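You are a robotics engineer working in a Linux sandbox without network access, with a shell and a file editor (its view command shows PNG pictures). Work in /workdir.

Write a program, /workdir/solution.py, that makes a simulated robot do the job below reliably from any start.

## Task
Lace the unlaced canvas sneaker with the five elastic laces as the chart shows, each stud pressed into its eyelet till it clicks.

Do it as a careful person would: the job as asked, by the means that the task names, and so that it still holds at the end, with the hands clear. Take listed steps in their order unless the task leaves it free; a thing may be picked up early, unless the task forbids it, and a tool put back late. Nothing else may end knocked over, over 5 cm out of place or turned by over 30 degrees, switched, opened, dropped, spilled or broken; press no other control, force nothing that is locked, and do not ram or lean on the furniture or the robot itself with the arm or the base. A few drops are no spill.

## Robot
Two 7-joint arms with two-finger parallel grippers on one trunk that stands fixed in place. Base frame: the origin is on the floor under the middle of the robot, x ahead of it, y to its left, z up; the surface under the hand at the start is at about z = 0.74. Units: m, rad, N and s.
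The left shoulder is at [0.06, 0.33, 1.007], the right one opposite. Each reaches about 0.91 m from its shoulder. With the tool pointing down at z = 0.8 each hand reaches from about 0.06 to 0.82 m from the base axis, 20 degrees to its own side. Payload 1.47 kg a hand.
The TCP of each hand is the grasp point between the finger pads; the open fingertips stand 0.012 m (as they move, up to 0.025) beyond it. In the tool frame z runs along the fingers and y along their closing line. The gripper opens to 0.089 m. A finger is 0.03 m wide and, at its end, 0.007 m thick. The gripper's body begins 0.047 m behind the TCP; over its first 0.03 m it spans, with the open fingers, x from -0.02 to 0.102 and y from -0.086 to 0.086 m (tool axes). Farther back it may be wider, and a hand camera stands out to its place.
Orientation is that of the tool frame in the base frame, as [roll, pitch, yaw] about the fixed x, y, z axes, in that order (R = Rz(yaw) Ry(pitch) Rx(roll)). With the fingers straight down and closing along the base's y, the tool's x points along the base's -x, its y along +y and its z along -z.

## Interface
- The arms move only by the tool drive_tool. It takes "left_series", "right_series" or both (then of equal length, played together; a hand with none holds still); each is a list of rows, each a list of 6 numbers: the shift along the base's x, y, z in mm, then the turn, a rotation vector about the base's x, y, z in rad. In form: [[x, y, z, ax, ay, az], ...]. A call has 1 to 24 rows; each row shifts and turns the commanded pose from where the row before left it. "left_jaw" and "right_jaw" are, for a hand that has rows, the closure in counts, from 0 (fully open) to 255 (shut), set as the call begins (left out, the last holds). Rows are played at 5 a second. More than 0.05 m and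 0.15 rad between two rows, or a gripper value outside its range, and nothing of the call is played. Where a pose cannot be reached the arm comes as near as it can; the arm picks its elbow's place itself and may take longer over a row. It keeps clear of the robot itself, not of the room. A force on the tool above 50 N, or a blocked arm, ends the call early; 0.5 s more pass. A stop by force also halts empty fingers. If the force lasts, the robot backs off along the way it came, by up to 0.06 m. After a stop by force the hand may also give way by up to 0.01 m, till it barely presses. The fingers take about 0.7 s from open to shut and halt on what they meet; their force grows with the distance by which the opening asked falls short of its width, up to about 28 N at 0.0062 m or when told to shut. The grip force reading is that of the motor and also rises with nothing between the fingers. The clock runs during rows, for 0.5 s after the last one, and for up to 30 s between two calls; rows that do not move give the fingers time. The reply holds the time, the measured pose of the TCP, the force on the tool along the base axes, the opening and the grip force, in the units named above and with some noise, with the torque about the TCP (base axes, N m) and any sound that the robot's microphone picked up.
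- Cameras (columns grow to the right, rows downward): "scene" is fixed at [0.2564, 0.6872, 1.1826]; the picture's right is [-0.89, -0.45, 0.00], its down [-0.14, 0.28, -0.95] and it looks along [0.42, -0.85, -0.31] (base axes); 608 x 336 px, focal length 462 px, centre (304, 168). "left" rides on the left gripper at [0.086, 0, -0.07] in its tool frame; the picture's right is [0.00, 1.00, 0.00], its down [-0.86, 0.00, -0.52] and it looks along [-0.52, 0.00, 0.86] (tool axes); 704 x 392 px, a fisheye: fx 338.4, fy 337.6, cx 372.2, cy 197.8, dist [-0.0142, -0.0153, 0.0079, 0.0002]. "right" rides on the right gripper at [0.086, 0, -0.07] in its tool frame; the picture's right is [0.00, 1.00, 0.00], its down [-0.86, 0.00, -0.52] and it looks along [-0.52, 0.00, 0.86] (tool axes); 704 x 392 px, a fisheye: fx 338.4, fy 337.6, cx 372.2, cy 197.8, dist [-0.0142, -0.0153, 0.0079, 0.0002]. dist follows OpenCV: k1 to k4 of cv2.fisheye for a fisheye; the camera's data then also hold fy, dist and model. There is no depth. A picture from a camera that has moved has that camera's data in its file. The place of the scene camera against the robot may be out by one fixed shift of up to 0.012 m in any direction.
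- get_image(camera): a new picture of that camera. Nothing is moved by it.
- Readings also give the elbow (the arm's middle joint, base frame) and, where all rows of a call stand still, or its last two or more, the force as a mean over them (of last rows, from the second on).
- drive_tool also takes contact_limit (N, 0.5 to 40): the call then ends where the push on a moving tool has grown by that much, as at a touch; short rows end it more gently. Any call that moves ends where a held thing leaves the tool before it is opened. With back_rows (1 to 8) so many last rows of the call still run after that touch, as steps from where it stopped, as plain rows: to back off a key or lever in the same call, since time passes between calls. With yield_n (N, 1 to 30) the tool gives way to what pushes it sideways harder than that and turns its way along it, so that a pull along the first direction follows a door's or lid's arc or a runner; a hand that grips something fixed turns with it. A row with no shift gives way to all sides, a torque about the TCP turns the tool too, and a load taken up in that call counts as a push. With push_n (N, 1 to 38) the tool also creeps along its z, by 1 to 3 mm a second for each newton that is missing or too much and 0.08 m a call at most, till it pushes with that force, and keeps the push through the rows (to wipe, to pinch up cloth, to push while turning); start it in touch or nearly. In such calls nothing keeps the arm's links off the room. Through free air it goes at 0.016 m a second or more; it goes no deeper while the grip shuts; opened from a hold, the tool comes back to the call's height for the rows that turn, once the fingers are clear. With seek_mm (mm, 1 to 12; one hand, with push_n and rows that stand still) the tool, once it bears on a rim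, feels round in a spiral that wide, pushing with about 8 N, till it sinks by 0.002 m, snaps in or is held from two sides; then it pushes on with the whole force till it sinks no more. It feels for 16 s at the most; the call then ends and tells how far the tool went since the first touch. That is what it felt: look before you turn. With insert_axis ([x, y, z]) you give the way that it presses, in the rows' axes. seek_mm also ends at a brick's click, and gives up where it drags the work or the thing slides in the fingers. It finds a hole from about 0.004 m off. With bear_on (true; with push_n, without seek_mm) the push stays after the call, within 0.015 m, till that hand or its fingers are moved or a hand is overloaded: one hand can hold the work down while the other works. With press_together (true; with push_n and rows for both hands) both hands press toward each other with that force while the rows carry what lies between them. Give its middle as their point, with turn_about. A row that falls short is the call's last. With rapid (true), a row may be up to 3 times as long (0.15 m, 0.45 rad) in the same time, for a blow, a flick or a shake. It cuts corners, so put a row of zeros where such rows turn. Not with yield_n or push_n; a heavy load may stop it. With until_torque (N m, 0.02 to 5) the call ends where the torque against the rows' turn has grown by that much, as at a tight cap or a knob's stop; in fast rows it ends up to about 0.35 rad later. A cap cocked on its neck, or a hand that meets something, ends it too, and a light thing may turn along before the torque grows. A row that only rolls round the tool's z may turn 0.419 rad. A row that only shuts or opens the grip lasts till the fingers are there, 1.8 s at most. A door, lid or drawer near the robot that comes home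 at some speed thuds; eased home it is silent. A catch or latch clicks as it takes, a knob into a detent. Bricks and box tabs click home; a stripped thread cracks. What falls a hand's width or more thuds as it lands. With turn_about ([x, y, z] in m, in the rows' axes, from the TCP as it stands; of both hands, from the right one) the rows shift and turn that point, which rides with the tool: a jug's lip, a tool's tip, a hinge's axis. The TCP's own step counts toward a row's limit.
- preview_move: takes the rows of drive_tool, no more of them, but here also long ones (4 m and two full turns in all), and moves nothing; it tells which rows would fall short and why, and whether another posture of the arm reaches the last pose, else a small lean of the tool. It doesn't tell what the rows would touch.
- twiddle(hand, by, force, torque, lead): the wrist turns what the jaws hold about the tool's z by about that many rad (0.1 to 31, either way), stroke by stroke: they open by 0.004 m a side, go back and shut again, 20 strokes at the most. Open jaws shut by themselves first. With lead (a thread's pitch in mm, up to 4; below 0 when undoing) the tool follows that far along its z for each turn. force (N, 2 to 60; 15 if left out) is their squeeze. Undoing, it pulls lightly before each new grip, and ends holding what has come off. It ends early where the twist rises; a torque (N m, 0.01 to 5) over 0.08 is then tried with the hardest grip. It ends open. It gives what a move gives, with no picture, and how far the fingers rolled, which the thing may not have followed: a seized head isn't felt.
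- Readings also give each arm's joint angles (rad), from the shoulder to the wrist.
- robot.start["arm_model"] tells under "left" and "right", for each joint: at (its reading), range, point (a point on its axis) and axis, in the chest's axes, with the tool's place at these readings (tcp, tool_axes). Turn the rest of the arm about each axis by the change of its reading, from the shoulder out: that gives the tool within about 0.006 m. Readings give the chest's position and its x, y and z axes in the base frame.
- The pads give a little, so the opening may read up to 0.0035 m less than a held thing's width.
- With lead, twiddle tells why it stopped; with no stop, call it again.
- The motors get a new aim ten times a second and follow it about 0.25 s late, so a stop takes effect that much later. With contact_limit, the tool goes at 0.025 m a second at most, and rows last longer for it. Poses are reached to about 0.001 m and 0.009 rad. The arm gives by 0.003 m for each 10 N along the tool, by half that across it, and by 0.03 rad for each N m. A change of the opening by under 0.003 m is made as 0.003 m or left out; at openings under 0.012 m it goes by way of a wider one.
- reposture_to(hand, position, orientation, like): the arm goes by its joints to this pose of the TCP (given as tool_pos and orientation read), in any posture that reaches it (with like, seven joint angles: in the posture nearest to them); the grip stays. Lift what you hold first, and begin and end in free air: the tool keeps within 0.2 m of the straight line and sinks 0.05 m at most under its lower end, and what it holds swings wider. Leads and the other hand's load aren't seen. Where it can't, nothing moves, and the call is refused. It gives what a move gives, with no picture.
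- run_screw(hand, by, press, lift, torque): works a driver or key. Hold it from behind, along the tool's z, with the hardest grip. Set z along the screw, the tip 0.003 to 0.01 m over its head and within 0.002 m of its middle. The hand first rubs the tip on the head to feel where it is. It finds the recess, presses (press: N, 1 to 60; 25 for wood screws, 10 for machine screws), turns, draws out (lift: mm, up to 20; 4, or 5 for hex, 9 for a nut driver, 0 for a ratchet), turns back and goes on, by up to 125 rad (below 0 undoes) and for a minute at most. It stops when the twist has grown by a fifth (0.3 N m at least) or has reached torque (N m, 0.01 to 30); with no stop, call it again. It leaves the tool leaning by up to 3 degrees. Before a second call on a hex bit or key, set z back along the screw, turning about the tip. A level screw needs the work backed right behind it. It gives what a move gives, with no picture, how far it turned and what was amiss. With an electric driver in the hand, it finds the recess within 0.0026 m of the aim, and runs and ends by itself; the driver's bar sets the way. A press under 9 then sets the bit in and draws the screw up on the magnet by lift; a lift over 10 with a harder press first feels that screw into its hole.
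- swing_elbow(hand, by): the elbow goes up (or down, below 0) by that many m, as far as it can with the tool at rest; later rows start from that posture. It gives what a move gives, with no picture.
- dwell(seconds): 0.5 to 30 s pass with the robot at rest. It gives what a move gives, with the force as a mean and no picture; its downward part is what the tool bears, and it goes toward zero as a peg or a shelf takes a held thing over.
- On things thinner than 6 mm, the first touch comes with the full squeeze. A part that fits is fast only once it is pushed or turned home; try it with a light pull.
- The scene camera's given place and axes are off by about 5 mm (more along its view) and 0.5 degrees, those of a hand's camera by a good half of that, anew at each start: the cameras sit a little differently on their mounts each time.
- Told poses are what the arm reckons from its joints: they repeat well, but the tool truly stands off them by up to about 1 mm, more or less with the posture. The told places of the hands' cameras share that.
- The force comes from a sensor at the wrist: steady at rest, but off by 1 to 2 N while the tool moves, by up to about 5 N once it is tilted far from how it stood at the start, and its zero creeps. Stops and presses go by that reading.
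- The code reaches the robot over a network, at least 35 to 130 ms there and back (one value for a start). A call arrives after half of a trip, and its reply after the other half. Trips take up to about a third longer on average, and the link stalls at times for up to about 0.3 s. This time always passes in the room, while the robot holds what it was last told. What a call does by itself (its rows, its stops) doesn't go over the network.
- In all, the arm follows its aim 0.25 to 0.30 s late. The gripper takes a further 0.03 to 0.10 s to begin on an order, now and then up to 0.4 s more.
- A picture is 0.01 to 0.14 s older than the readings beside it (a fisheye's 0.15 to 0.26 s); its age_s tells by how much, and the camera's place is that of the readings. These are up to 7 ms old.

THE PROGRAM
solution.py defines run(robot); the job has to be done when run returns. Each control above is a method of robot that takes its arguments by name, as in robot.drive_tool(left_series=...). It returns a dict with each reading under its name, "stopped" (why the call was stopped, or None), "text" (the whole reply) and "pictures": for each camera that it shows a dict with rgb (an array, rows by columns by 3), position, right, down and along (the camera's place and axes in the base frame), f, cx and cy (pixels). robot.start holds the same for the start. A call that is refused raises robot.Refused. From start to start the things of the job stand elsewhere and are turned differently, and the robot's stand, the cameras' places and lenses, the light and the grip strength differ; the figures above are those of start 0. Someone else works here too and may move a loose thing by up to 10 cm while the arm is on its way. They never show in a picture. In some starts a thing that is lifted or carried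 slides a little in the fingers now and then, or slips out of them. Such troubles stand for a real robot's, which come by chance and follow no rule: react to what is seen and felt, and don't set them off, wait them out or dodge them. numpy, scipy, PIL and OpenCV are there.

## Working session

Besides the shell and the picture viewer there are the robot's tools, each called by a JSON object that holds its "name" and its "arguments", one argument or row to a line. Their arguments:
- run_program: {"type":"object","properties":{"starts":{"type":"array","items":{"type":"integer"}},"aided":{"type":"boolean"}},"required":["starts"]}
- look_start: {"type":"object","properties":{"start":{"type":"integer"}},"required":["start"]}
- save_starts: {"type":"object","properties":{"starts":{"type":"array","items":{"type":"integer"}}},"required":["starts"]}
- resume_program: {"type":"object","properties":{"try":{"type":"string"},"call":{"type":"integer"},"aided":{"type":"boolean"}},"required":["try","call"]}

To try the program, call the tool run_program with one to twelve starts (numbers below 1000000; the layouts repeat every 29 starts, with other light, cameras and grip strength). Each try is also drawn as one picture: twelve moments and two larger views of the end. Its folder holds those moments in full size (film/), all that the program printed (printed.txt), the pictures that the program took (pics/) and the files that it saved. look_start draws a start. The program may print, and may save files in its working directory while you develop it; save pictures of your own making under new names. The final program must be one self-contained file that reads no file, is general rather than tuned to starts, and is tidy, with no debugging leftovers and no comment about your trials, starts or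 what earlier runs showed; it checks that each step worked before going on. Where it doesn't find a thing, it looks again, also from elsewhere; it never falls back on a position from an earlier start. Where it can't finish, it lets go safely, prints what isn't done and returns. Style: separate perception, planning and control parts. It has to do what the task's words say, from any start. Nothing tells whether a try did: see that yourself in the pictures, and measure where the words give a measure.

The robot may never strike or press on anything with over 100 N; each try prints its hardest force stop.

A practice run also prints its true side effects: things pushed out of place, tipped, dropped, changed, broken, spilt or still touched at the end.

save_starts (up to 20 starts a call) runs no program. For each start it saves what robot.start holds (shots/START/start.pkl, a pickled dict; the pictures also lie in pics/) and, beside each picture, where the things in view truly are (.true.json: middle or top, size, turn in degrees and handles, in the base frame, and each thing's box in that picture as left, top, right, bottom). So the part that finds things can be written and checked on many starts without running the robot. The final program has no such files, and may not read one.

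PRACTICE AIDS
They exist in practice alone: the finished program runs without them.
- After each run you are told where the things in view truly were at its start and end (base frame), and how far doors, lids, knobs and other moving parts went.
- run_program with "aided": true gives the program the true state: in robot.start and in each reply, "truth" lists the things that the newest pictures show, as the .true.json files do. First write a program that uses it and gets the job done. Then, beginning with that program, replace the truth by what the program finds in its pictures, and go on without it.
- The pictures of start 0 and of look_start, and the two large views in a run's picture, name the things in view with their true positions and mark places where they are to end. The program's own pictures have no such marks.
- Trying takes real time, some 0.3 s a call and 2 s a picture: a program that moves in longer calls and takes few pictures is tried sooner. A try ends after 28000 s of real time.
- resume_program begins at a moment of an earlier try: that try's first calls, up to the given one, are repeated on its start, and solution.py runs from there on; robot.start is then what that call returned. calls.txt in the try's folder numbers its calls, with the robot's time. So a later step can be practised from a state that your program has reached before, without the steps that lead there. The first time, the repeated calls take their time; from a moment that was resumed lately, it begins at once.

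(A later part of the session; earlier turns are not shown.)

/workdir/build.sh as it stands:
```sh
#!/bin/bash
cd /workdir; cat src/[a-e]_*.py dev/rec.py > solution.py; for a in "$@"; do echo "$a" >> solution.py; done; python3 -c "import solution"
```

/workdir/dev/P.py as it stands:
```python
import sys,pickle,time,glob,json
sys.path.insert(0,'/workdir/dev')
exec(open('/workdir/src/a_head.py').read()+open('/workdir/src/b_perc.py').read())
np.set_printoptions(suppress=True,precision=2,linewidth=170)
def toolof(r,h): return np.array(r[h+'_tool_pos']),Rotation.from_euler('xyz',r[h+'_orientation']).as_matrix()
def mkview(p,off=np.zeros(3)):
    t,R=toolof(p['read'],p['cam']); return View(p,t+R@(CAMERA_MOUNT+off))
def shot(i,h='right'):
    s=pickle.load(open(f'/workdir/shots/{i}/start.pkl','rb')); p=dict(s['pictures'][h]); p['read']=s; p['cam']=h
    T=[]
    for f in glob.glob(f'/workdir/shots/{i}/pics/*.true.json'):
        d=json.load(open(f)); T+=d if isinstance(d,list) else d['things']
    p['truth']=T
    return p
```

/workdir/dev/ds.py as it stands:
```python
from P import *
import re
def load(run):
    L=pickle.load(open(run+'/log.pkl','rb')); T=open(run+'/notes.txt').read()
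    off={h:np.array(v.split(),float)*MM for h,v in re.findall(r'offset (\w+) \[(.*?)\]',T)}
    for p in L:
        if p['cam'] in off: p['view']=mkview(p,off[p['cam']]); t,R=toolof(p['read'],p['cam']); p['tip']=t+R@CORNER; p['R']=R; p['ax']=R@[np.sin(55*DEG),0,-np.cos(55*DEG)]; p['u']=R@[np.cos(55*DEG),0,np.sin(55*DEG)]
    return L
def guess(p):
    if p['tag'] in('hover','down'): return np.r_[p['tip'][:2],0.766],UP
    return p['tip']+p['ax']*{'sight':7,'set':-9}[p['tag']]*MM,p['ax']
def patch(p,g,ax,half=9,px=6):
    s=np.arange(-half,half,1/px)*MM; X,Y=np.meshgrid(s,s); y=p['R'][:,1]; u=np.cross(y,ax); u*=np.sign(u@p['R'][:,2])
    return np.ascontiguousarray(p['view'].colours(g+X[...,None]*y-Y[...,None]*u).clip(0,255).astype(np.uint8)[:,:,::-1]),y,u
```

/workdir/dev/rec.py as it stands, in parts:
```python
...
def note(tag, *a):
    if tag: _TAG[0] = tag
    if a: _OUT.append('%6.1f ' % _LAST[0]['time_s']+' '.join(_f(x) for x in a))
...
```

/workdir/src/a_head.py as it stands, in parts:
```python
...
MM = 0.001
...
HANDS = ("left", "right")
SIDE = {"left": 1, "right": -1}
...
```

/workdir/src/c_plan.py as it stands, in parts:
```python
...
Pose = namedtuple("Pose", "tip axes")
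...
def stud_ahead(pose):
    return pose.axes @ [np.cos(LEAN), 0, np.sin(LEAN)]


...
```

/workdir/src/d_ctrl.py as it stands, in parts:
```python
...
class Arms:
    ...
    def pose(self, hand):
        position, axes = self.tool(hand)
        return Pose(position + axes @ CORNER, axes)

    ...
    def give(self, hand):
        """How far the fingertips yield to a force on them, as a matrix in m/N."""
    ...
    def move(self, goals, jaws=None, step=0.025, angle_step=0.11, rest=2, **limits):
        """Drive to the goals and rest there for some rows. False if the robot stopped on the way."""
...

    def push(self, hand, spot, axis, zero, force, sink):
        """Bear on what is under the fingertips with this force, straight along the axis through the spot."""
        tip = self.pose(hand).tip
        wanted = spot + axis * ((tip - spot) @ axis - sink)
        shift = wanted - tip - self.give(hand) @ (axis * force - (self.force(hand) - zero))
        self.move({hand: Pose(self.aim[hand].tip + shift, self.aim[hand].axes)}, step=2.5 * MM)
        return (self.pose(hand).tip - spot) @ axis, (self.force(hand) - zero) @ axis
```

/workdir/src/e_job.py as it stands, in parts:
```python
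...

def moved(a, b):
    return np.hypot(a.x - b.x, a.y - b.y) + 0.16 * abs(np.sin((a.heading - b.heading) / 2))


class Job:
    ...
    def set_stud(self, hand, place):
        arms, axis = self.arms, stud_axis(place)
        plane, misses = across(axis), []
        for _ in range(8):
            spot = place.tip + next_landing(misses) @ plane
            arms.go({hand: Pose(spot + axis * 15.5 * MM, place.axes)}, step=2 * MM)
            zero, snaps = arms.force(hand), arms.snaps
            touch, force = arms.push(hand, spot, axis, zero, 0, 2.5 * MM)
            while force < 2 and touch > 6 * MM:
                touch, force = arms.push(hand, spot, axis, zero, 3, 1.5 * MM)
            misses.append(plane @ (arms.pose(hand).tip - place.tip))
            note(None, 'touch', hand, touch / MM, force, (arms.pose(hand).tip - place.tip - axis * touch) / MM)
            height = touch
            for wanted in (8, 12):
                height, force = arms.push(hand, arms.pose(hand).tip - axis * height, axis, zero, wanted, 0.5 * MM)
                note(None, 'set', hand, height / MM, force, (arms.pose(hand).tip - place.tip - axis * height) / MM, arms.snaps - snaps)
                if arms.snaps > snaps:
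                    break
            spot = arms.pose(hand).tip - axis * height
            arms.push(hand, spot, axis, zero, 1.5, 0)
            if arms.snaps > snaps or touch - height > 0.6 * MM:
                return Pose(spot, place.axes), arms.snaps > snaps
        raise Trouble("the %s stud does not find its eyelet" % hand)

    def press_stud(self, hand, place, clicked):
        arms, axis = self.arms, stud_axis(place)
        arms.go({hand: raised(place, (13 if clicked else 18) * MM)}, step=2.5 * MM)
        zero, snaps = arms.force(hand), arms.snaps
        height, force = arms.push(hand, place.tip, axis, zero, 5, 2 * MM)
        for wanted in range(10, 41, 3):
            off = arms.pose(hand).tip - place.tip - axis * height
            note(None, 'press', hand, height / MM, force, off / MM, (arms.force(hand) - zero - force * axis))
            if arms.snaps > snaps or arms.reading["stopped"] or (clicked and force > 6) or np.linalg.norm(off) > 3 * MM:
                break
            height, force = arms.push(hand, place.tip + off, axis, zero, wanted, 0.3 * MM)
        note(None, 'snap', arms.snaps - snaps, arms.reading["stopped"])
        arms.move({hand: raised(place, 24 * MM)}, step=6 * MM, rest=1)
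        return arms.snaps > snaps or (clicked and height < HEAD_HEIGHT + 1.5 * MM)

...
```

{"name": "run_program", "arguments": {
  "starts": [39,56,54]
}}

```text
start 39: the program ran to its end; ended at 457 s after 319 calls; force stops 1, the hardest at 50 N; side effects: none; picture: runs/021_start39/film.png
truly, at the start (base frame, m): elastic lace middle [0.507, 0.06, 0.758]; lace stud middle [0.493, 0.083, 0.757], turned -78.0 degrees; lace stud middle [0.503, 0.032, 0.757], turned -78.0 degrees; elastic lace middle [0.541, 0.067, 0.758]; lace stud middle [0.526, 0.09, 0.757], turned -78.0 degrees; lace stud middle [0.537, 0.039, 0.757], turned -78.0 degrees; elastic lace middle [0.574, 0.074, 0.758]; lace stud middle [0.559, 0.097, 0.757], turned -78.0 degrees; lace stud middle [0.57, 0.046, 0.757], turned -78.0 degrees; elastic lace middle [0.607, 0.081, 0.758]; lace stud middle [0.592, 0.104, 0.757], turned -78.0 degrees; lace stud middle [0.603, 0.053, 0.757], turned -78.0 degrees; elastic lace middle [0.641, 0.088, 0.758]; lace stud middle [0.626, 0.111, 0.757], turned -78.0 degrees; lace stud middle [0.636, 0.06, 0.757], turned -78.0 degrees; lace holder middle [0.571, 0.073, 0.748], turned -78.0 degrees
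truly, at the end (base frame, m): elastic lace middle [0.758, -0.131, 0.798]; lace stud middle [0.751, -0.107, 0.8], turned -38.0 degrees; lace stud middle [0.764, -0.156, 0.8], turned -69.0 degrees; elastic lace middle [0.731, -0.14, 0.799]; lace stud middle [0.732, -0.112, 0.803], turned -39.0 degrees; lace stud middle [0.726, -0.166, 0.806], turned -59.0 degrees; elastic lace middle [0.727, -0.14, 0.8]; lace stud middle [0.713, -0.117, 0.806], turned -39.0 degrees; lace stud middle [0.745, -0.161, 0.803], turned -59.0 degrees; elastic lace middle [0.692, -0.149, 0.806]; lace stud middle [0.695, -0.121, 0.81], turned -38.0 degrees; lace stud middle [0.69, -0.174, 0.815], turned -57.0 degrees; unlaced canvas sneaker middle [0.699, -0.145, 0.781], turned -76.0 degrees; laced canvas sneaker middle [0.74, -0.311, 0.781], turned -94.0 degrees; lace holder middle [0.571, 0.073, 0.748], turned -78.0 degrees; lacing chart middle [1.02, -0.181, 0.873], turned -91.0 degrees
robot))
    ~~~~^^^^^^^^^^^^^
  File "solution.py", line 732, in run
    job.lace(rows)
    ~~~~~~~~^^^^^^
  File "solution.py", line 723, in lace
    raise Trouble("the %s stud did not click" % hand)
<run_path>.Trouble: the right stud did not click

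start 56: the program ran to its end; ended at 318 s after 223 calls; force stops 0; side effects: none; picture: runs/021_start56/film.png
truly, at the start (base frame, m): elastic lace middle [0.657, -0.006, 0.758]; lace stud middle [0.661, -0.033, 0.757], turned -61.0 degrees; elastic lace middle [0.687, 0.011, 0.758]; lace stud middle [0.691, -0.017, 0.757], turned -61.0 degrees; elastic lace middle [0.717, 0.027, 0.758]; elastic lace middle [0.747, 0.044, 0.758]; elastic lace middle [0.776, 0.06, 0.758]; unlaced canvas sneaker middle [0.684, -0.148, 0.781], turned -82.0 degrees; laced canvas sneaker middle [0.74, -0.312, 0.781], turned -94.0 degrees; lace holder middle [0.714, 0.026, 0.748], turned -61.0 degrees
truly, at the end (base frame, m): elastic lace middle [0.745, -0.142, 0.798]; lace stud middle [0.74, -0.116, 0.8], turned -27.0 degrees; lace stud middle [0.747, -0.166, 0.8], turned -21.0 degrees; elastic lace middle [0.716, -0.146, 0.799]; lace stud middle [0.721, -0.119, 0.803], turned -22.0 degrees; lace stud middle [0.709, -0.172, 0.806], turned -27.0 degrees; elastic lace middle [0.715, -0.145, 0.803]; lace stud middle [0.703, -0.122, 0.809], turned -40.0 degrees; lace stud middle [0.729, -0.169, 0.807], turned -37.0 degrees; elastic lace middle [0.747, 0.044, 0.758]; lace stud middle [0.725, 0.062, 0.757], turned -61.0 degrees; lace stud middle [0.751, 0.016, 0.757], turned -61.0 degrees; elastic lace middle [0.776, 0.06, 0.758]; lace stud middle [0.755, 0.078, 0.757], turned -61.0 degrees; lace stud middle [0.78, 0.033, 0.757], turned -61.0 degrees; unlaced canvas sneaker middle [0.684, -0.148, 0.781], turned -82.0 degrees
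(robot))
    ~~~~^^^^^^^^^^^^^
  File "solution.py", line 732, in run
    job.lace(rows)
    ~~~~~~~~^^^^^^
  File "solution.py", line 723, in lace
    raise Trouble("the %s stud did not click" % hand)
<run_path>.Trouble: the left stud did not click

start 54: the program ran to its end; ended at 138 s after 97 calls; force stops 0; side effects: none; picture: runs/021_start54/film.png
truly, at the start (base frame, m): elastic lace middle [0.502, 0.041, 0.758]; lace stud middle [0.48, 0.058, 0.757], turned -57.0 degrees; lace stud middle [0.508, 0.014, 0.757], turned -57.0 degrees; elastic lace middle [0.53, 0.06, 0.758]; lace stud middle [0.508, 0.076, 0.757], turned -57.0 degrees; lace stud middle [0.536, 0.033, 0.757], turned -57.0 degrees; elastic lace middle [0.559, 0.078, 0.758]; lace stud middle [0.537, 0.095, 0.757], turned -57.0 degrees; lace stud middle [0.565, 0.051, 0.757], turned -57.0 degrees; elastic lace middle [0.588, 0.097, 0.758]; lace stud middle [0.565, 0.113, 0.757], turned -57.0 degrees; lace stud middle [0.593, 0.069, 0.757], turned -57.0 degrees; elastic lace middle [0.616, 0.115, 0.758]; lace stud middle [0.594, 0.131, 0.757], turned -57.0 degrees; lace stud middle [0.622, 0.088, 0.757], turned -57.0 degrees; lace holder middle [0.556, 0.076, 0.748], turned -57.0 degrees
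truly, at the end (base frame, m): elastic lace middle [0.729, -0.131, 0.795]; lace stud middle [0.716, -0.108, 0.8], turned -32.0 degrees; lace stud middle [0.729, -0.156, 0.803], turned -49.0 degrees; elastic lace middle [0.53, 0.06, 0.758]; lace stud middle [0.508, 0.076, 0.757], turned -57.0 degrees; lace stud middle [0.536, 0.033, 0.757], turned -57.0 degrees; elastic lace middle [0.559, 0.078, 0.758]; lace stud middle [0.537, 0.095, 0.757], turned -57.0 degrees; lace stud middle [0.565, 0.051, 0.757], turned -57.0 degrees; elastic lace middle [0.588, 0.097, 0.758]; lace stud middle [0.565, 0.113, 0.757], turned -57.0 degrees; lace stud middle [0.594, 0.069, 0.757], turned -57.0 degrees; lace stud middle [0.594, 0.131, 0.757], turned -57.0 degrees; lace stud middle [0.622, 0.088, 0.757], turned -57.0 degrees; unlaced canvas sneaker middle [0.663, -0.146, 0.781], turned -76.0 degrees; laced canvas sneaker middle [0.74, -0.311, 0.781], turned -94.0 degrees
robot))
    ~~~~^^^^^^^^^^^^^
  File "solution.py", line 732, in run
    job.lace(rows)
    ~~~~~~~~^^^^^^
  File "solution.py", line 723, in lace
    raise Trouble("the %s stud did not click" % hand)
<run_path>.Trouble: the right stud did not click
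```

```bash
cd /workdir && grep -v pic runs/021_start54/notes.txt | cut -c1-150 | sed -n 1,110p
```

```text
  13.0 offset left [0.33 0.63 2.85] 0.75
  13.0 offset right [-2.08 -1.19 2.79] 0.74
  16.6 shoe (0.6640 -0.1460 12.0) 0.93 holder (0.5600 0.0780 33.0) 0.84
  21.9 rest left [-3.40 -1.70 0.00] 0.84 tip [-0.18 -0.15 106.04]
  26.3 rest left [-3.50 -2.20 0.00] 0.92 tip [-0.38 -0.55 21.94]
  26.3 rest right [-3.90 -0.90 0.00] 0.93 tip [-0.31 -0.26 21.76]
  28.4 rest left [0.10 0.30 0.00] 0.94 tip [0.32 0.05 -0.16]
  28.4 rest right [-0.10 -0.10 0.00] 0.96 tip [0.29 0.14 -0.14]
  28.4 grip err [[0.06 -0.01 0.37] [0.14 0.15 0.44]]
  30.0 gaps [0.0115 0.0112]
  36.7 shoe (0.6640 -0.1460 12.0) 0.86 room 11.76
  36.7 fit left (0.6649 -0.1472 13.7) 6 held -0.30 0.85 0.0115
  36.7 fit right (0.6651 -0.1454 13.5) 5 held -0.70 0.71 0.0112
  39.9 above left 4 0 [0.59 0.65 0.01]
  39.9 above right 4 0 [0.04 -0.42 0.01]
  47.1 touch left 9.27 4.01 [0.19 -0.01 -0.02]
  48.4 set left 8.45 6.83 [0.38 -0.44 0.03] 0
  49.8 set left 6.01 10.06 [0.35 -0.43 0.03] 0
  55.6 touch right 11.17 2.82 [-0.58 -0.08 0.10]
  57.0 set right 10.09 6.68 [-0.31 0.38 0.10] 0
  58.5 set right 8.85 10.97 [-0.44 -0.55 0.02] 0
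  63.8 standing left [-0.71 0.79 -0.05] 0.80
  68.5 press left 12.92 1.69 [-0.43 0.21 0.02] [0.21 -0.59 0.07]
  70.3 press left 12.64 9.72 [-0.52 0.36 0.00] [-0.14 -0.21 0.05]
  71.6    call 49 [heard: snap]
  71.6 press left 10.29 11.31 [-0.81 0.57 0.01] [-0.56 0.79 -0.06]
  71.6 snap 1 None
  76.1 standing right [0.19 -0.50 -0.09] 0.71
  80.8 press right 15.84 4.76 [-0.48 0.18 0.11] [-0.63 0.26 0.14]
  82.4 press right 15.73 9.39 [-0.74 0.24 0.16] [0.57 0.28 -0.08]
  83.7 press right 15.58 12.56 [-0.13 1.43 0.17] [1.15 0.59 -0.15]
  85.1 press right 15.08 15.33 [-0.05 1.85 0.20] [2.06 1.42 -0.23]
  86.4 press right 14.55 17.63 [0.72 2.97 0.18] [3.18 1.70 -0.41]
  86.4 snap 0 None
  90.9 standing right [0.41 0.70 -0.00] 0.79
  95.7 press right 14.76 3.39 [-0.17 0.24 0.06] [0.56 0.13 -0.09]
  97.2 press right 14.50 9.95 [0.29 0.43 -0.01] [0.60 0.33 -0.08]
  98.6 press right 14.52 12.66 [0.27 0.48 -0.00] [0.55 0.21 -0.08]
  99.9 press right 14.59 16.00 [0.32 0.37 -0.02] [0.75 0.38 -0.10]
 101.3 press right 14.22 18.86 [0.62 0.89 -0.02] [1.42 0.88 -0.17]
 102.6 press right 13.78 20.89 [1.13 1.48 -0.05] [1.78 0.92 -0.23]
 104.0 press right 13.73 24.52 [1.22 1.67 -0.05] [0.56 0.12 -0.09]
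 105.3 press right 13.65 27.87 [1.24 1.68 -0.05] [0.47 0.18 -0.07]
 106.7 press right 13.51 31.02 [1.31 1.76 -0.06] [0.27 0.13 -0.04]
 108.1 press right 13.45 34.00 [1.41 1.78 -0.07] [-1.24 -0.98 0.12]
 109.4 press right 13.48 36.18 [1.33 1.86 -0.05] [0.20 0.09 -0.03]
 110.8 snap 0 None
 116.0 standing right [0.92 1.79 0.02] 0.76
 120.8 press right 14.33 3.83 [-0.28 0.34 0.09] [1.65 1.46 -0.15]
 122.3 press right 14.15 9.97 [-0.25 0.34 0.08] [-0.03 -1.23 -0.12]
 123.7 press right 14.11 13.07 [-0.26 0.35 0.08] [0.54 0.24 -0.07]
 125.0 press right 14.04 15.47 [-0.23 0.38 0.08] [0.55 0.17 -0.08]
 126.4 press right 13.99 18.68 [-0.20 0.36 0.07] [0.01 0.07 0.01]
 127.8 press right 13.63 21.81 [-0.28 0.29 0.08] [0.46 0.04 -0.08]
 129.1 press right 13.57 25.04 [-0.26 0.36 0.09] [0.29 0.03 -0.05]
 130.5 press right 13.48 27.28 [-0.23 0.37 0.08] [-0.10 0.32 0.05]
 131.8 press right 13.44 30.47 [-0.16 0.54 0.09] [0.48 0.02 -0.09]
 133.2 press right 13.28 33.53 [-0.07 0.57 0.07] [-0.18 -0.25 0.01]
 134.5 press right 13.50 36.79 [-0.15 0.74 0.11] [-0.30 -0.17 0.04]
 135.9 snap 0 None
Traceback (most recent call last):
  File "solution.py", line 768, in run
    _run(_Rec(robot))
    ~~~~^^^^^^^^^^^^^
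  File "solution.py", line 732, in run
    job.lace(rows)
    ~~~~~~~~^^^^^^
  File "solution.py", line 723, in lace
    raise Trouble("the %s stud did not click" % hand)
<run_path>.Trouble: the right stud did not click
```

```bash
cd /workdir && cat > dev/pr.py <<'EOF'
import sys,re,glob,numpy as np
for f in sorted(glob.glob(sys.argv[1]+'/notes.txt')):
    print(f.split('/')[-2]); P=[]; st={}; az={}
    for l in open(f):
        w=l.replace('[',' ').replace(']',' ').split()
        if len(w)>6 and w[1]=='touch': st[w[2]]='t%.1f'%float(w[3])
        if len(w)>6 and w[1]=='set': st[w[2]]=st[w[2]].split('>')[0]+'>%.1f(%.1f,%.1f)'%(float(w[3]),float(w[5]),float(w[6]))+'!'*(w[-1]!='0')
        if len(w)>5 and w[1]=='standing': sd='s(%.1f,%.1f)'%(float(w[3]),float(w[4]))
        if len(w)>6 and w[1]=='press': P.append('%.1f@%.0f(%.1f,%.1f)'%tuple(map(float,w[3:7]))); h=w[2]
        if len(w)>2 and w[1]=='snap': print(' ',h[0],st[h],sd,*(P if len(P)<6 else P[:3]+['..']+P[-2:]),'SNAP' if w[2]!='0' else '--'); P=[]
EOF
python3 dev/pr.py 'runs/021_start[35][96]'; grep -n 'call' runs/021_start54/notes.txt | sed -n 8,24p
```

```text
021_start39
  l t11.0>8.4(-0.0,-0.2) s(0.5,0.3) 14.2@3(-0.5,-0.3) 14.0@9(0.2,-0.3) 10.1@11(-0.2,-0.4) SNAP
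  r t10.5>8.3(-0.1,-0.0) s(0.7,-1.0) 15.1@4(-0.7,-0.4) 14.9@10(-0.2,-0.4) 14.4@13(-0.6,-0.7) 13.6@15(-1.3,-1.9) 10.4@15(-1.2,-1.3) SNAP
  l t10.9>9.4(-0.5,0.1) s(0.7,0.6) 15.9@4(0.1,-0.2) 15.9@9(0.4,-0.3) 15.6@12(0.7,-0.6) 14.6@14(1.9,-1.1) 13.8@17(3.0,-1.7) --
  l t10.9>9.4(-0.5,0.1) s(1.1,0.4) 14.6@3(-0.4,0.3) 14.4@8(0.1,0.0) 14.4@12(1.0,-0.3) .. 14.1@18(1.7,-0.3) 13.1@21(3.1,-0.8) --
  l t10.9>9.4(-0.5,0.1) s(1.2,-0.2) 13.8@1(-0.8,0.0) 13.7@9(-0.4,-0.4) 13.6@13(0.3,-0.9) .. 13.0@33(0.7,-1.4) 12.9@37(0.7,-1.4) SNAP
  r t10.7>8.2(-0.1,-0.9) s(0.5,-1.0) 14.6@4(-0.1,0.5) 14.3@9(0.6,1.3) 13.5@12(1.0,2.0) .. 13.1@25(1.1,2.5) 9.8@24(-0.1,0.7) SNAP
  l t11.0>8.7(0.2,-0.1) s(-0.4,0.8) 14.7@4(-0.5,-0.4) 14.6@10(-0.3,-0.4) 14.3@13(-0.4,-0.5) 13.8@15(-0.8,-0.3) 10.0@15(-0.7,-0.1) SNAP
  r t10.9>8.7(-0.5,-0.0) s(1.1,-0.9) 15.0@4(0.1,0.7) 14.8@10(-0.0,0.8) 14.6@13(0.3,0.8) .. 13.3@29(0.8,2.6) 9.6@28(-0.2,0.5) SNAP
  l t10.1>5.7(0.1,-0.5) s(-0.3,0.4) 12.1@0(-0.2,0.3) 11.2@9(-0.6,0.8) SNAP
  r t10.7>9.2(0.5,-0.0) s(0.5,-0.8) 16.0@6(-0.3,0.1) 16.0@9(-0.1,0.2) 15.4@13(0.1,0.6) .. 14.0@18(0.8,2.6) 13.1@20(1.6,4.0) --
  r t10.7>9.2(0.5,-0.0) s(0.3,0.7) 14.3@3(-0.3,0.5) 14.1@10(0.1,0.7) 14.0@13(0.1,0.7) .. 13.1@34(0.3,1.9) 13.2@37(0.2,1.9) --
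  r t10.7>9.2(0.5,-0.0) s(0.2,1.3) 13.8@4(0.3,0.2) 13.7@9(0.4,0.3) 13.6@14(0.4,0.2) .. 13.0@34(0.6,0.7) 13.1@37(0.6,0.7) --
021_start56
  l t10.1>7.9(-0.6,0.2) s(-0.5,1.0) 15.2@3(-0.1,0.2) 15.0@10(0.1,0.3) 14.4@12(0.4,-0.1) 11.4@13(-0.1,0.5) SNAP
  r t11.5>9.9(0.1,0.1) s(-0.4,-1.4) 15.1@4(-0.6,0.1) 15.0@9(-0.4,0.3) 14.5@13(-0.3,0.7) 12.4@14(-0.4,0.5) 10.3@17(-0.6,0.3) SNAP
  l t11.2>9.3(-0.3,0.2) s(0.4,0.0) 16.0@4(0.5,0.0) 15.7@9(1.1,-0.3) 15.6@12(1.7,-0.6) 14.4@15(3.3,-1.4) --
  l t11.2>9.3(-0.3,0.2) s(0.7,0.1) 14.8@3(0.5,0.0) 14.6@10(1.0,-0.1) 14.4@13(1.5,-0.5) .. 13.4@34(2.4,-0.8) 13.7@36(2.5,-0.7) --
  l t11.2>9.3(-0.3,0.2) s(1.0,-0.1) 14.3@4(0.6,0.1) 14.1@10(0.4,0.0) 14.1@13(0.5,0.0) 14.0@16(0.4,-0.0) 11.2@16(0.0,0.3) SNAP
  r t10.8>8.7(0.0,0.4) s(0.1,-0.7) 15.1@4(-0.2,0.5) 15.0@9(-0.4,0.6) 14.7@12(-0.1,1.0) 14.2@15(-0.4,0.7) 10.6@16(-0.5,0.6) SNAP
  l t11.1>9.0(-0.5,0.1) s(0.3,0.1) 16.2@4(-0.1,-0.3) 16.1@9(0.7,-1.2) 15.9@12(1.1,-1.4) 14.9@15(2.5,-1.8) --
  l t11.1>9.0(-0.5,0.1) s(0.5,0.4) 15.4@4(0.2,-1.0) 15.4@9(0.4,-1.1) 15.1@13(0.5,-1.4) 14.6@15(1.5,-2.0) 14.1@18(2.3,-2.8) --
  l t11.1>9.0(-0.5,0.1) s(0.8,0.0) 15.0@4(0.4,-0.1) 14.9@9(0.6,-0.4) 14.7@13(1.1,-0.7) .. 13.9@34(2.2,-1.3) 13.9@36(2.2,-1.2) --
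15:  28.4    pic 7 down left call 17
17:  28.4    pic 8 down right call 18
21:  36.7    pic 9 sight left call 23
22:  36.7    pic 10 sight right call 24
26:  39.9    pic 11 above left call 26
28:  39.9    pic 12 above right call 27
36:  63.8    pic 13 set left call 44
40:  71.6    call 49 [heard: snap]
43:  76.1    pic 14 set right call 53
51:  90.9    pic 15 set right call 64
65: 116.0    pic 16 set right call 82
79:Traceback (most recent call last):
```

```bash
cd /workdir && python3 - <<'EOF'
s=open('src/d_ctrl.py').read()
a=s.index('    def push(')
s=s[:a]+'''    def push(self, hand, spot, axis, zero, force, sink, yielding=False):
        """Bear down with this force, on the axis through the spot or yielding sideways. Gives height and force."""
        offset, lack = self.pose(hand).tip - spot, axis * force - (self.force(hand) - zero)
        if yielding:
            shift = -self.give(hand) @ lack
        else:
            shift = -self.give(hand) @ axis * (lack @ axis) - (offset - axis * (offset @ axis))
        self.move({hand: Pose(self.aim[hand].tip + shift - axis * sink, self.aim[hand].axes)}, step=2.5 * MM)
        return (self.pose(hand).tip - spot) @ axis, (self.force(hand) - zero) @ axis
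'''
open('src/d_ctrl.py','w').write(s)
s=open('src/e_job.py').read()
s=s.replace("arms.push(hand, arms.pose(hand).tip - axis * height, axis, zero, wanted, 0.5 * MM)","arms.push(hand, spot, axis, zero, wanted, 0.5 * MM, yielding=True)")
s=s.replace("arms.push(hand, spot, axis, zero, 1.5, 0)","arms.push(hand, spot, axis, zero, 1.5, 0, yielding=True)")
a=s.index('        for wanted in range(10, 41, 3):'); b=s.index("        note(None, 'snap'")
s=s[:a]+'''        for wanted, ahead, aside in PRESSES:
            off = arms.pose(hand).tip - place.tip - axis * height
            note(None, 'press', hand, height / MM, force, np.array([off @ stud_ahead(place), off @ place.axes[:, 1], 0]) / MM, (arms.force(hand) - zero) @ np.c_[stud_ahead(place), place.axes[:, 1]])
            if arms.snaps > snaps or arms.reading["stopped"] or (clicked and force > 6):
                break
            spot = place.tip + (stud_ahead(place) * ahead + place.axes[:, 1] * aside) * MM
            height, force = arms.push(hand, spot, axis, zero, wanted, 0.3 * MM)
'''+s[b:]
s=s.replace('''def moved(''','''# Force (N) and the fingertips' offset ahead and aside (mm): straight first, then rocking a stud that sticks.
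PRESSES = [(10, 0, 0), (13, 0, 0), (16, 0, 0), (18, 0, 0)] + [
    (force, ahead, aside) for force in (20, 26, 32, 38) for ahead, aside in ((-1, 0), (0, 1), (0, -1), (1, 0))] + [(5, 0, 0)]


def moved(''')
open('src/e_job.py','w').write(s)
EOF
./build.sh
```

```text
(no output)
```

{"name": "run_program", "arguments": {
  "starts": [39,56,54],
  "aided": true
}}

```text
start 39: the program ran to its end; ended at 450 s after 318 calls; force stops 0; side effects: none; picture: runs/022_start39/film.png
truly, at the start (base frame, m): elastic lace middle [0.507, 0.06, 0.758]; lace stud middle [0.493, 0.083, 0.757], turned -78.0 degrees; lace stud middle [0.503, 0.032, 0.757], turned -78.0 degrees; elastic lace middle [0.541, 0.067, 0.758]; lace stud middle [0.526, 0.09, 0.757], turned -78.0 degrees; lace stud middle [0.537, 0.039, 0.757], turned -78.0 degrees; elastic lace middle [0.574, 0.074, 0.758]; lace stud middle [0.559, 0.097, 0.757], turned -78.0 degrees; lace stud middle [0.57, 0.046, 0.757], turned -78.0 degrees; elastic lace middle [0.607, 0.081, 0.758]; lace stud middle [0.592, 0.104, 0.757], turned -78.0 degrees; lace stud middle [0.603, 0.053, 0.757], turned -78.0 degrees; elastic lace middle [0.641, 0.088, 0.758]; lace stud middle [0.626, 0.111, 0.757], turned -78.0 degrees; lace stud middle [0.636, 0.06, 0.757], turned -78.0 degrees; lace holder middle [0.571, 0.073, 0.748], turned -78.0 degrees
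truly, at the end (base frame, m): elastic lace middle [0.76, -0.133, 0.798]; lace stud middle [0.751, -0.107, 0.799], turned -39.0 degrees; lace stud middle [0.764, -0.157, 0.799], turned -69.0 degrees; elastic lace middle [0.731, -0.14, 0.799]; lace stud middle [0.732, -0.112, 0.803], turned -38.0 degrees; lace stud middle [0.726, -0.166, 0.806], turned -59.0 degrees; elastic lace middle [0.731, -0.139, 0.802]; lace stud middle [0.714, -0.117, 0.806], turned -39.0 degrees; lace stud middle [0.745, -0.161, 0.803], turned -59.0 degrees; elastic lace middle [0.692, -0.15, 0.805]; lace stud middle [0.695, -0.122, 0.81], turned -39.0 degrees; lace stud middle [0.689, -0.176, 0.812], turned -58.0 degrees; elastic lace middle [0.697, -0.146, 0.807]; lace stud middle [0.676, -0.127, 0.812], turned -38.0 degrees; lace stud middle [0.708, -0.172, 0.809], turned -59.0 degrees; lace holder middle [0.571, 0.073, 0.748], turned -78.0 degrees

start 56: the program ran to its end; ended at 434 s after 306 calls; force stops 0; side effects: none; picture: runs/022_start56/film.png
truly, at the start (base frame, m): elastic lace middle [0.657, -0.006, 0.758]; lace stud middle [0.661, -0.033, 0.757], turned -61.0 degrees; elastic lace middle [0.687, 0.011, 0.758]; lace stud middle [0.691, -0.017, 0.757], turned -61.0 degrees; elastic lace middle [0.717, 0.027, 0.758]; elastic lace middle [0.747, 0.044, 0.758]; elastic lace middle [0.776, 0.06, 0.758]; unlaced canvas sneaker middle [0.684, -0.148, 0.781], turned -82.0 degrees; laced canvas sneaker middle [0.74, -0.312, 0.781], turned -94.0 degrees; lace holder middle [0.714, 0.026, 0.748], turned -61.0 degrees
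truly, at the end (base frame, m): elastic lace middle [0.745, -0.141, 0.798]; lace stud middle [0.739, -0.115, 0.8], turned -27.0 degrees; lace stud middle [0.747, -0.166, 0.8], turned -23.0 degrees; elastic lace middle [0.716, -0.145, 0.799]; lace stud middle [0.72, -0.118, 0.803], turned -24.0 degrees; lace stud middle [0.709, -0.171, 0.806], turned -27.0 degrees; elastic lace middle [0.72, -0.142, 0.8]; lace stud middle [0.701, -0.121, 0.806], turned -48.0 degrees; lace stud middle [0.728, -0.168, 0.803], turned -37.0 degrees; elastic lace middle [0.677, -0.151, 0.805]; lace stud middle [0.682, -0.124, 0.809], turned -37.0 degrees; lace stud middle [0.671, -0.177, 0.812], turned -48.0 degrees; elastic lace middle [0.676, -0.15, 0.807]; lace stud middle [0.663, -0.127, 0.812], turned -46.0 degrees; lace stud middle [0.689, -0.175, 0.809], turned -55.0 degrees; unlaced canvas sneaker middle [0.683, -0.148, 0.781], turned -81.0 degrees

start 54: the program ran to its end; ended at 422 s after 309 calls; force stops 0; side effects: none; picture: runs/022_start54/film.png
truly, at the start (base frame, m): elastic lace middle [0.502, 0.041, 0.758]; lace stud middle [0.48, 0.058, 0.757], turned -57.0 degrees; lace stud middle [0.508, 0.014, 0.757], turned -57.0 degrees; elastic lace middle [0.53, 0.06, 0.758]; lace stud middle [0.508, 0.076, 0.757], turned -57.0 degrees; lace stud middle [0.536, 0.033, 0.757], turned -57.0 degrees; elastic lace middle [0.559, 0.078, 0.758]; lace stud middle [0.537, 0.095, 0.757], turned -57.0 degrees; lace stud middle [0.565, 0.051, 0.757], turned -57.0 degrees; elastic lace middle [0.588, 0.097, 0.758]; lace stud middle [0.565, 0.113, 0.757], turned -57.0 degrees; lace stud middle [0.593, 0.069, 0.757], turned -57.0 degrees; elastic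 lace middle [0.616, 0.115, 0.758]; lace stud middle [0.594, 0.131, 0.757], turned -57.0 degrees; lace stud middle [0.622, 0.088, 0.757], turned -57.0 degrees; lace holder middle [0.556, 0.076, 0.748], turned -57.0 degrees
truly, at the end (base frame, m): elastic lace middle [0.724, -0.133, 0.798]; lace stud middle [0.715, -0.108, 0.8], turned -33.0 degrees; lace stud middle [0.728, -0.157, 0.799], turned -50.0 degrees; elastic lace middle [0.695, -0.14, 0.799]; lace stud middle [0.697, -0.113, 0.803], turned -40.0 degrees; lace stud middle [0.69, -0.167, 0.806], turned -51.0 degrees; elastic lace middle [0.696, -0.14, 0.802]; lace stud middle [0.678, -0.117, 0.806], turned -38.0 degrees; lace stud middle [0.709, -0.162, 0.804], turned -48.0 degrees; elastic lace middle [0.657, -0.148, 0.804]; lace stud middle [0.659, -0.122, 0.809], turned -37.0 degrees; lace stud middle [0.653, -0.176, 0.812], turned -48.0 degrees; elastic lace middle [0.661, -0.145, 0.806]; lace stud middle [0.641, -0.126, 0.812], turned -42.0 degrees; lace stud middle [0.672, -0.171, 0.809], turned -48.0 degrees; lace holder middle [0.556, 0.076, 0.748], turned -57.0 degrees
```

```bash
cd /workdir && python3 dev/pr.py 'runs/022*'
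```

```text
022_start39
  l t10.6>7.7(-0.4,0.2) s(-0.4,0.6) 14.3@3(-0.1,-0.0) 14.2@10(-0.1,0.0) 13.9@12(-0.1,-0.1) 10.1@12(0.0,-0.1) SNAP
  r t10.8>8.4(-0.4,-0.4) s(0.5,-1.1) 15.0@5(0.3,0.2) 14.8@10(-0.0,0.0) 14.5@12(0.8,-0.4) 14.0@15(0.8,0.3) 10.2@15(-0.6,0.3) SNAP
  l t11.5>9.5(-0.3,0.2) s(0.1,0.4) 15.9@5(0.7,-0.1) 15.8@9(0.6,-0.3) 15.2@13(-0.2,-0.6) .. 13.3@20(1.2,-0.2) 9.7@21(-0.8,-0.1) SNAP
  r t10.4>7.7(-0.0,-0.8) s(-0.0,-1.6) 14.7@3(0.2,0.3) 14.4@10(-0.2,0.3) 14.0@12(-0.2,0.2) 10.2@12(0.2,0.1) SNAP
  l t11.1>8.5(0.1,0.0) s(-0.2,0.7) 14.7@3(0.0,0.4) 14.6@9(0.5,0.3) 14.4@12(-0.6,0.3) 13.7@15(0.8,0.2) 10.0@14(-1.0,0.1) SNAP
  r t10.5>8.4(-0.0,-0.2) s(0.6,-0.9) 15.1@4(-0.9,-0.2) 14.9@10(-0.1,-0.1) 14.7@12(0.6,-0.3) 13.9@16(-0.1,-0.3) 10.3@14(-0.2,-0.2) SNAP
  l t9.8>5.5(0.1,-0.1) s(-0.4,0.7) 11.8@0(-0.9,-0.0) 11.4@8(-0.3,0.0) SNAP
  r t11.3>9.5(0.2,-0.3) s(-0.0,-1.1) 15.8@5(0.2,-0.0) 15.7@10(0.4,-0.3) 15.5@12(0.2,-0.1) .. 13.9@19(-2.0,-0.0) 10.6@18(0.8,-0.2) SNAP
  l t11.4>9.4(0.0,0.4) s(0.8,-0.3) 15.9@4(0.5,-0.4) 15.8@9(0.5,-0.4) 15.7@13(0.5,-0.3) .. 13.6@21(0.9,-0.1) 10.3@22(-1.0,-0.4) SNAP
  r t10.7>8.7(-0.4,-0.8) s(0.4,-0.9) 15.3@4(0.3,-0.5) 15.0@9(0.8,-0.5) 14.5@13(-0.8,-0.5) 13.7@15(1.3,-0.4) 10.8@15(-0.9,-0.5) SNAP
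022_start54
  l t8.6>6.5(0.4,-0.2) s(-0.6,1.6) 14.0@3(-0.7,0.2) 13.8@9(-0.4,0.2) 10.5@10(-0.7,0.6) SNAP
  r t11.4>9.5(-0.4,-0.1) s(-0.0,-0.7) 16.3@5(-0.4,-0.5) 16.4@9(1.2,-0.5) 15.7@13(0.1,-0.5) .. 14.0@19(-2.3,-0.1) 10.6@17(-0.3,-0.1) SNAP
  l t11.2>8.8(0.6,0.1) s(-0.5,1.1) 15.2@3(0.4,0.1) 15.1@9(0.5,0.1) 14.9@13(0.3,-0.0) 14.1@15(0.3,-0.1) 10.2@14(-0.2,0.0) SNAP
  r t10.4>7.5(0.2,-0.6) s(-0.1,-0.9) 14.3@3(0.1,-0.5) 14.1@9(0.7,-0.3) 10.6@9(-0.7,-0.2) SNAP
  l t10.5>5.2(0.3,-0.5)! s(0.4,0.5) 11.9@6(0.1,-0.3) 10.6@8(0.1,-0.2) --
  r t11.1>9.1(-0.3,-0.1) s(0.2,-0.7) 15.8@5(-0.3,-0.2) 15.6@9(0.3,-0.3) 15.2@13(-0.4,-0.2) 14.5@15(1.4,-0.8) 11.8@16(-0.8,-0.3) SNAP
  l t11.4>9.3(0.6,-0.1) s(0.1,0.3) 16.1@5(-0.1,-0.2) 16.1@9(0.3,-0.2) 15.4@13(0.8,-0.4) .. 14.2@19(-2.2,-0.1) 10.6@18(0.5,-0.2) SNAP
  r t8.8>4.1(0.1,0.2)! s(0.1,-0.5) 11.1@6(-0.6,0.4) 10.7@9(-0.1,0.4) --
  l t10.7>9.0(1.0,0.1) s(0.1,-0.4) 15.8@4(-0.2,0.7) 15.7@10(-0.2,0.8) 15.3@12(0.3,0.5) .. 14.1@17(-0.1,0.4) 10.4@16(-0.6,0.2) SNAP
  r t11.2>9.4(-0.2,-0.1) s(0.3,-0.8) 16.4@5(0.8,-0.0) 15.9@10(-0.4,-0.2) 15.5@13(0.4,-0.0) .. 14.1@19(-2.2,0.2) 10.5@17(-0.3,0.2) SNAP
022_start56
  l t10.3>7.6(-0.7,-0.0) s(0.5,1.0) 14.8@4(-0.0,-0.1) 14.6@9(-0.8,-0.1) 13.1@12(0.3,-0.6) 11.3@13(-0.1,-0.3) SNAP
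  r t10.4>8.0(0.3,0.4) s(-0.0,-1.5) 15.3@5(-0.2,-0.3) 15.2@9(0.2,-0.3) 14.9@12(0.6,-0.5) 12.8@15(-0.3,-0.4) 10.3@15(-0.5,-0.3) SNAP
  l t11.5>9.2(-0.0,-0.3) s(-0.3,1.5) 16.1@4(0.2,-0.7) 15.9@9(0.8,-0.5) 15.7@13(0.4,-0.5) 14.7@16(0.2,0.0) 11.3@15(-0.7,-0.2) SNAP
  r t10.7>8.7(0.3,0.4) s(-0.1,-1.0) 15.4@4(0.4,-0.7) 15.1@10(-0.4,-0.5) 14.9@13(0.2,-0.4) .. 11.8@16(0.2,-0.5) 10.2@18(-0.2,-0.7) SNAP
  l t11.7>9.6(-1.0,0.5) s(0.8,0.4) 16.0@4(0.6,0.2) 15.9@9(0.4,-0.2) 15.7@13(0.6,-0.1) .. 14.3@20(-1.8,0.0) 11.0@17(0.4,0.1) SNAP
  r t10.2>7.7(0.2,0.0) s(0.4,-0.7) 14.7@3(-0.5,-0.6) 14.5@10(0.7,-0.6) 12.9@12(-0.2,-0.8) 10.3@13(-0.2,-0.7) SNAP
  l t10.9>8.7(-0.6,-0.1) s(0.7,0.3) 15.7@5(0.2,-0.5) 15.6@9(0.4,-0.6) 15.3@13(0.7,-0.5) 14.4@15(0.1,-0.1) 10.8@14(-0.4,-0.3) SNAP
  r t9.5>4.5(0.5,0.0)! s(-0.4,-0.1) 11.1@5(0.1,-0.3) 10.5@9(0.1,-0.1) --
  l t10.8>8.7(-0.7,0.1) s(-0.2,0.6) 16.1@4(-0.1,-0.1) 16.0@9(-0.1,-0.1) 15.6@13(0.2,0.0) .. 14.2@17(0.4,-0.3) 11.0@16(-1.3,0.2) SNAP
  r t11.4>9.9(0.1,-0.0) s(0.6,0.1) 16.2@5(0.3,0.3) 16.1@9(0.2,0.0) 15.3@12(0.4,-0.2) .. 14.5@17(-0.3,-0.2) 10.9@19(-1.3,0.2) SNAP
```

```bash
cd /workdir/dev && cat > t5.py <<'EOF'
from ds import *
D=[]
for run in sorted(glob.glob(sys.argv[1])):
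    L=load(run); cur={}
    for l in open(run+'/notes.txt'):
        w=l.replace('[',' ').replace(']',' ').split()
        if len(w)<3: continue
        if w[1]=='pic' and w[3]=='above': p=L[int(w[2])]; cur[w[4]]=dict(u=p['u'],y=p['R'][:,1],run=run[-2:],h=w[4])
        if w[1]=='fit': cur['held'+w[2]]=float(w[w.index('held')+1])
        if w[1]=='above' and len(w)>7: cur[w[2]]['above']=np.array(w[5:8],float)
        if w[1]=='touch': c=cur[w[2]]; c['t']=float(w[3]); c['tf']=float(w[4]); c['to']=np.array(w[5:8],float); c['held']=cur['held'+w[2]]
        if w[1]=='set' and w[2] in HANDS: c=cur[w[2]]; c['s']=float(w[3]); c['so']=np.array(w[5:8],float)
        if w[1]=='standing' and 'st' not in cur[w[2]]: c=cur[w[2]]; c['st']=np.array(w[3:6],float); D.append(c)
f=lambda c,k:'(%4.1f %4.1f)'%(c[k]@c['u'],c[k]@c['y']*SIDE[c['h']]) if k in c else '(         )'
for c in sorted(D,key=lambda c:c['s']): print(c['run'],c['h'][0],'held %4.1f'%c['held'],'above',f(c,'above'),'touch %.1f@%.1f'%(c['t'],c['tf']),f(c,'to'),'set %.1f'%c['s'],f(c,'so'),'stand',f(c,'st'))
EOF
python3 t5.py '/workdir/runs/022*'; grep -h ' above [lr]' ../runs/022*/notes.txt | grep -v pic | awk '{printf "%s:%s+%s ", substr($3,1,1),$4,$5}'; echo; grep -h 'holder (\|final' ../runs/022*/notes.txt | cut -c1-100
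```

```text
54 r held -0.3 above (-0.0  0.0) touch 8.8@4.0 ( 0.1 -0.4) set 4.1 ( 0.3 -0.0) stand (-0.4 -0.3)
56 r held  0.0 above ( 0.4 -0.0) touch 9.5@4.1 ( 0.1 -0.4) set 4.5 ( 0.3 -0.4) stand (-0.3  0.3)
54 l held  0.1 above ( 0.4 -0.5) touch 10.5@2.0 (-0.6  0.3) set 5.2 ( 0.5  0.3) stand ( 0.1 -0.6)
39 l held -0.1 above (-0.6 -0.1) touch 9.8@4.3 (-0.1  0.2) set 5.5 ( 0.1  0.0) stand (-0.7 -0.4)
54 l held -0.3 above ( 0.2 -0.8) touch 8.6@4.2 ( 0.1 -0.2) set 6.5 ( 0.5  0.0) stand (-1.2 -1.2)
54 r held -0.6 above (-0.5 -0.6) touch 10.4@2.3 (-0.4  0.2) set 7.5 (-0.4 -0.5) stand (-0.8 -0.4)
56 l held  0.3 above ( 0.1 -0.0) touch 10.3@2.2 ( 0.3 -0.2) set 7.6 (-0.7  0.4) stand (-0.0 -1.1)
39 r held -1.0 above (-0.7 -1.2) touch 10.4@2.1 ( 0.1  0.4) set 7.7 (-0.7 -0.4) stand (-1.4 -0.8)
39 l held  0.0 above ( 0.7 -0.5) touch 10.6@2.4 ( 0.0 -0.0) set 7.7 (-0.4 -0.0) stand (-0.7 -0.3)
56 r held -0.1 above ( 0.2  0.0) touch 10.2@2.5 (-0.1 -0.1) set 7.7 ( 0.2 -0.2) stand (-0.3 -0.7)
56 r held -0.8 above ( 0.2  0.3) touch 10.4@2.4 ( 0.2  0.3) set 8.0 ( 0.5 -0.0) stand (-1.2 -0.9)
39 r held -0.8 above (-0.4 -0.8) touch 10.8@2.9 ( 0.2  0.5) set 8.4 (-0.6  0.1) stand (-0.5 -1.1)
39 r held  0.1 above ( 0.8 -0.7) touch 10.5@2.4 (-0.6  0.3) set 8.4 (-0.2 -0.1) stand (-0.5 -1.0)
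39 l held -0.2 above (-0.1 -0.4) touch 11.1@2.6 (-0.2  0.2) set 8.5 ( 0.1 -0.1) stand (-0.5 -0.5)
56 r held -0.8 above ( 0.1 -0.0) touch 10.7@3.0 ( 0.8  0.0) set 8.7 ( 0.5  0.0) stand (-0.9 -0.5)
56 l held -0.6 above (         ) touch 10.8@2.2 ( 0.0  0.5) set 8.7 (-0.6  0.3) stand (-0.5 -0.4)
39 r held -0.9 above (         ) touch 10.7@2.6 (-0.3 -0.4) set 8.7 (-0.9 -0.0) stand (-0.6 -0.8)
56 l held  0.4 above ( 0.9 -0.1) touch 10.9@2.4 ( 0.2  0.3) set 8.7 (-0.4  0.4) stand ( 0.4 -0.7)
54 l held -1.1 above (-0.8 -1.3) touch 11.2@2.3 (-0.1  0.0) set 8.8 ( 0.4 -0.4) stand (-1.0 -0.6)
54 l held  0.1 above (         ) touch 10.7@2.9 ( 0.6 -0.3) set 9.0 ( 0.8 -0.6) stand ( 0.3  0.3)
54 r held -0.7 above ( 0.1 -0.6) touch 11.1@2.7 (-0.5  0.6) set 9.1 (-0.2  0.2) stand (-0.5 -0.5)
56 l held -0.4 above (-0.4  0.1) touch 11.5@2.7 (-0.0  0.6) set 9.2 ( 0.2  0.3) stand (-1.1 -1.0)
54 l held  0.1 above ( 0.8 -1.0) touch 11.4@2.3 (-0.0  0.3) set 9.3 ( 0.6 -0.2) stand (-0.1 -0.3)
39 l held  0.6 above (         ) touch 11.4@2.3 (-0.4 -0.4) set 9.4 (-0.2 -0.4) stand ( 0.8 -0.1)
54 r held -0.3 above (         ) touch 11.2@3.0 (-0.5  0.4) set 9.4 (-0.2  0.1) stand (-0.6 -0.7)
39 l held -0.4 above ( 0.1 -0.7) touch 11.5@2.2 (-0.4 -0.1) set 9.5 (-0.4 -0.1) stand (-0.1 -0.4)
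54 r held -0.7 above (-0.1 -0.4) touch 11.4@2.5 ( 0.1  0.2) set 9.5 (-0.3  0.3) stand (-0.6 -0.4)
39 r held -0.7 above (-0.4 -0.6) touch 11.3@2.3 ( 0.8  0.4) set 9.5 (-0.2 -0.4) stand (-1.0 -0.5)
56 l held -0.1 above (-0.6  0.0) touch 11.7@3.5 ( 0.1 -0.5) set 9.6 (-1.1  0.2) stand ( 0.4 -0.8)
56 r held  0.0 above ( 0.9 -0.2) touch 11.4@3.0 ( 0.2 -0.4) set 9.9 ( 0.0 -0.1) stand ( 0.4 -0.4)
l:4+0 r:4+0 l:3+1 r:3+2 l:2+3 r:2+2 l:2+5 r:1+5 l:0+6 r:0+5 l:4+0 r:4+0 l:3+1 r:3+2 l:2+3 r:3+2 l:1+5 r:1+6 l:0+7 r:0+6 l:4+0 r:4+0 l:4+1 r:3+2 l:2+2 r:2+2 l:1+5 r:1+6 l:0+7 r:1+5 
  17.0 shoe (0.7020 -0.1460 15.0) 0.95 holder (0.5740 0.0760 12.0) 0.82
 103.8 shoe (0.7020 -0.1460 15.0) 0.96 holder (0.5740 0.0740 12.0) 0.85
 192.9 shoe (0.7020 -0.1460 15.0) 0.97 holder (0.5740 0.0740 12.0) 0.82
 274.3 shoe (0.7000 -0.1460 15.0) 0.97 holder (0.5740 0.0740 12.0) 0.87
 354.2 shoe (0.7000 -0.1460 15.0) 0.97 holder (0.5720 0.0740 12.0) 0.89
 445.8 shoe (0.7000 -0.1440 15.0) 0.99 holder (0.5720 0.0740 12.0) 0.96
 445.8 final [[5 0] [8 0]]
  16.6 shoe (0.6640 -0.1460 12.0) 0.93 holder (0.5600 0.0780 33.0) 0.83
  98.3 shoe (0.6660 -0.1460 15.0) 0.97 holder (0.5600 0.0780 33.0) 0.84
 179.3 shoe (0.6660 -0.1460 15.0) 0.98 holder (0.5600 0.0760 33.0) 0.78
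 254.3 shoe (0.6640 -0.1460 15.0) 0.99 holder (0.5580 0.0780 33.0) 0.79
 333.5 shoe (0.6640 -0.1460 15.0) 0.99 holder (0.5580 0.0760 33.0) 0.80
 417.8 shoe (0.6640 -0.1460 15.0) 1.00 holder (0.5460 0.0700 -147.0) 0.87
 417.8 final [[2 0] [10 0]]
  16.8 shoe (0.6840 -0.1500 9.0) 0.95 holder (0.7180 0.0260 30.0) 0.85
  97.6 shoe (0.6840 -0.1500 9.0) 0.97 holder (0.7180 0.0260 30.0) 0.83
 187.6 shoe (0.6860 -0.1480 6.0) 0.97 holder (0.7160 0.0260 30.0) 0.77
 268.9 shoe (0.6840 -0.1480 9.0) 0.98 holder (0.7160 0.0260 30.0) 0.84
 346.4 shoe (0.6840 -0.1480 9.0) 0.98 holder (0.7160 0.0260 30.0) 0.90
 430.1 shoe (0.6840 -0.1500 9.0) 0.99 holder (0.7160 0.0260 30.0) 0.97
 430.1 final [[3 0] [10 0]]
```

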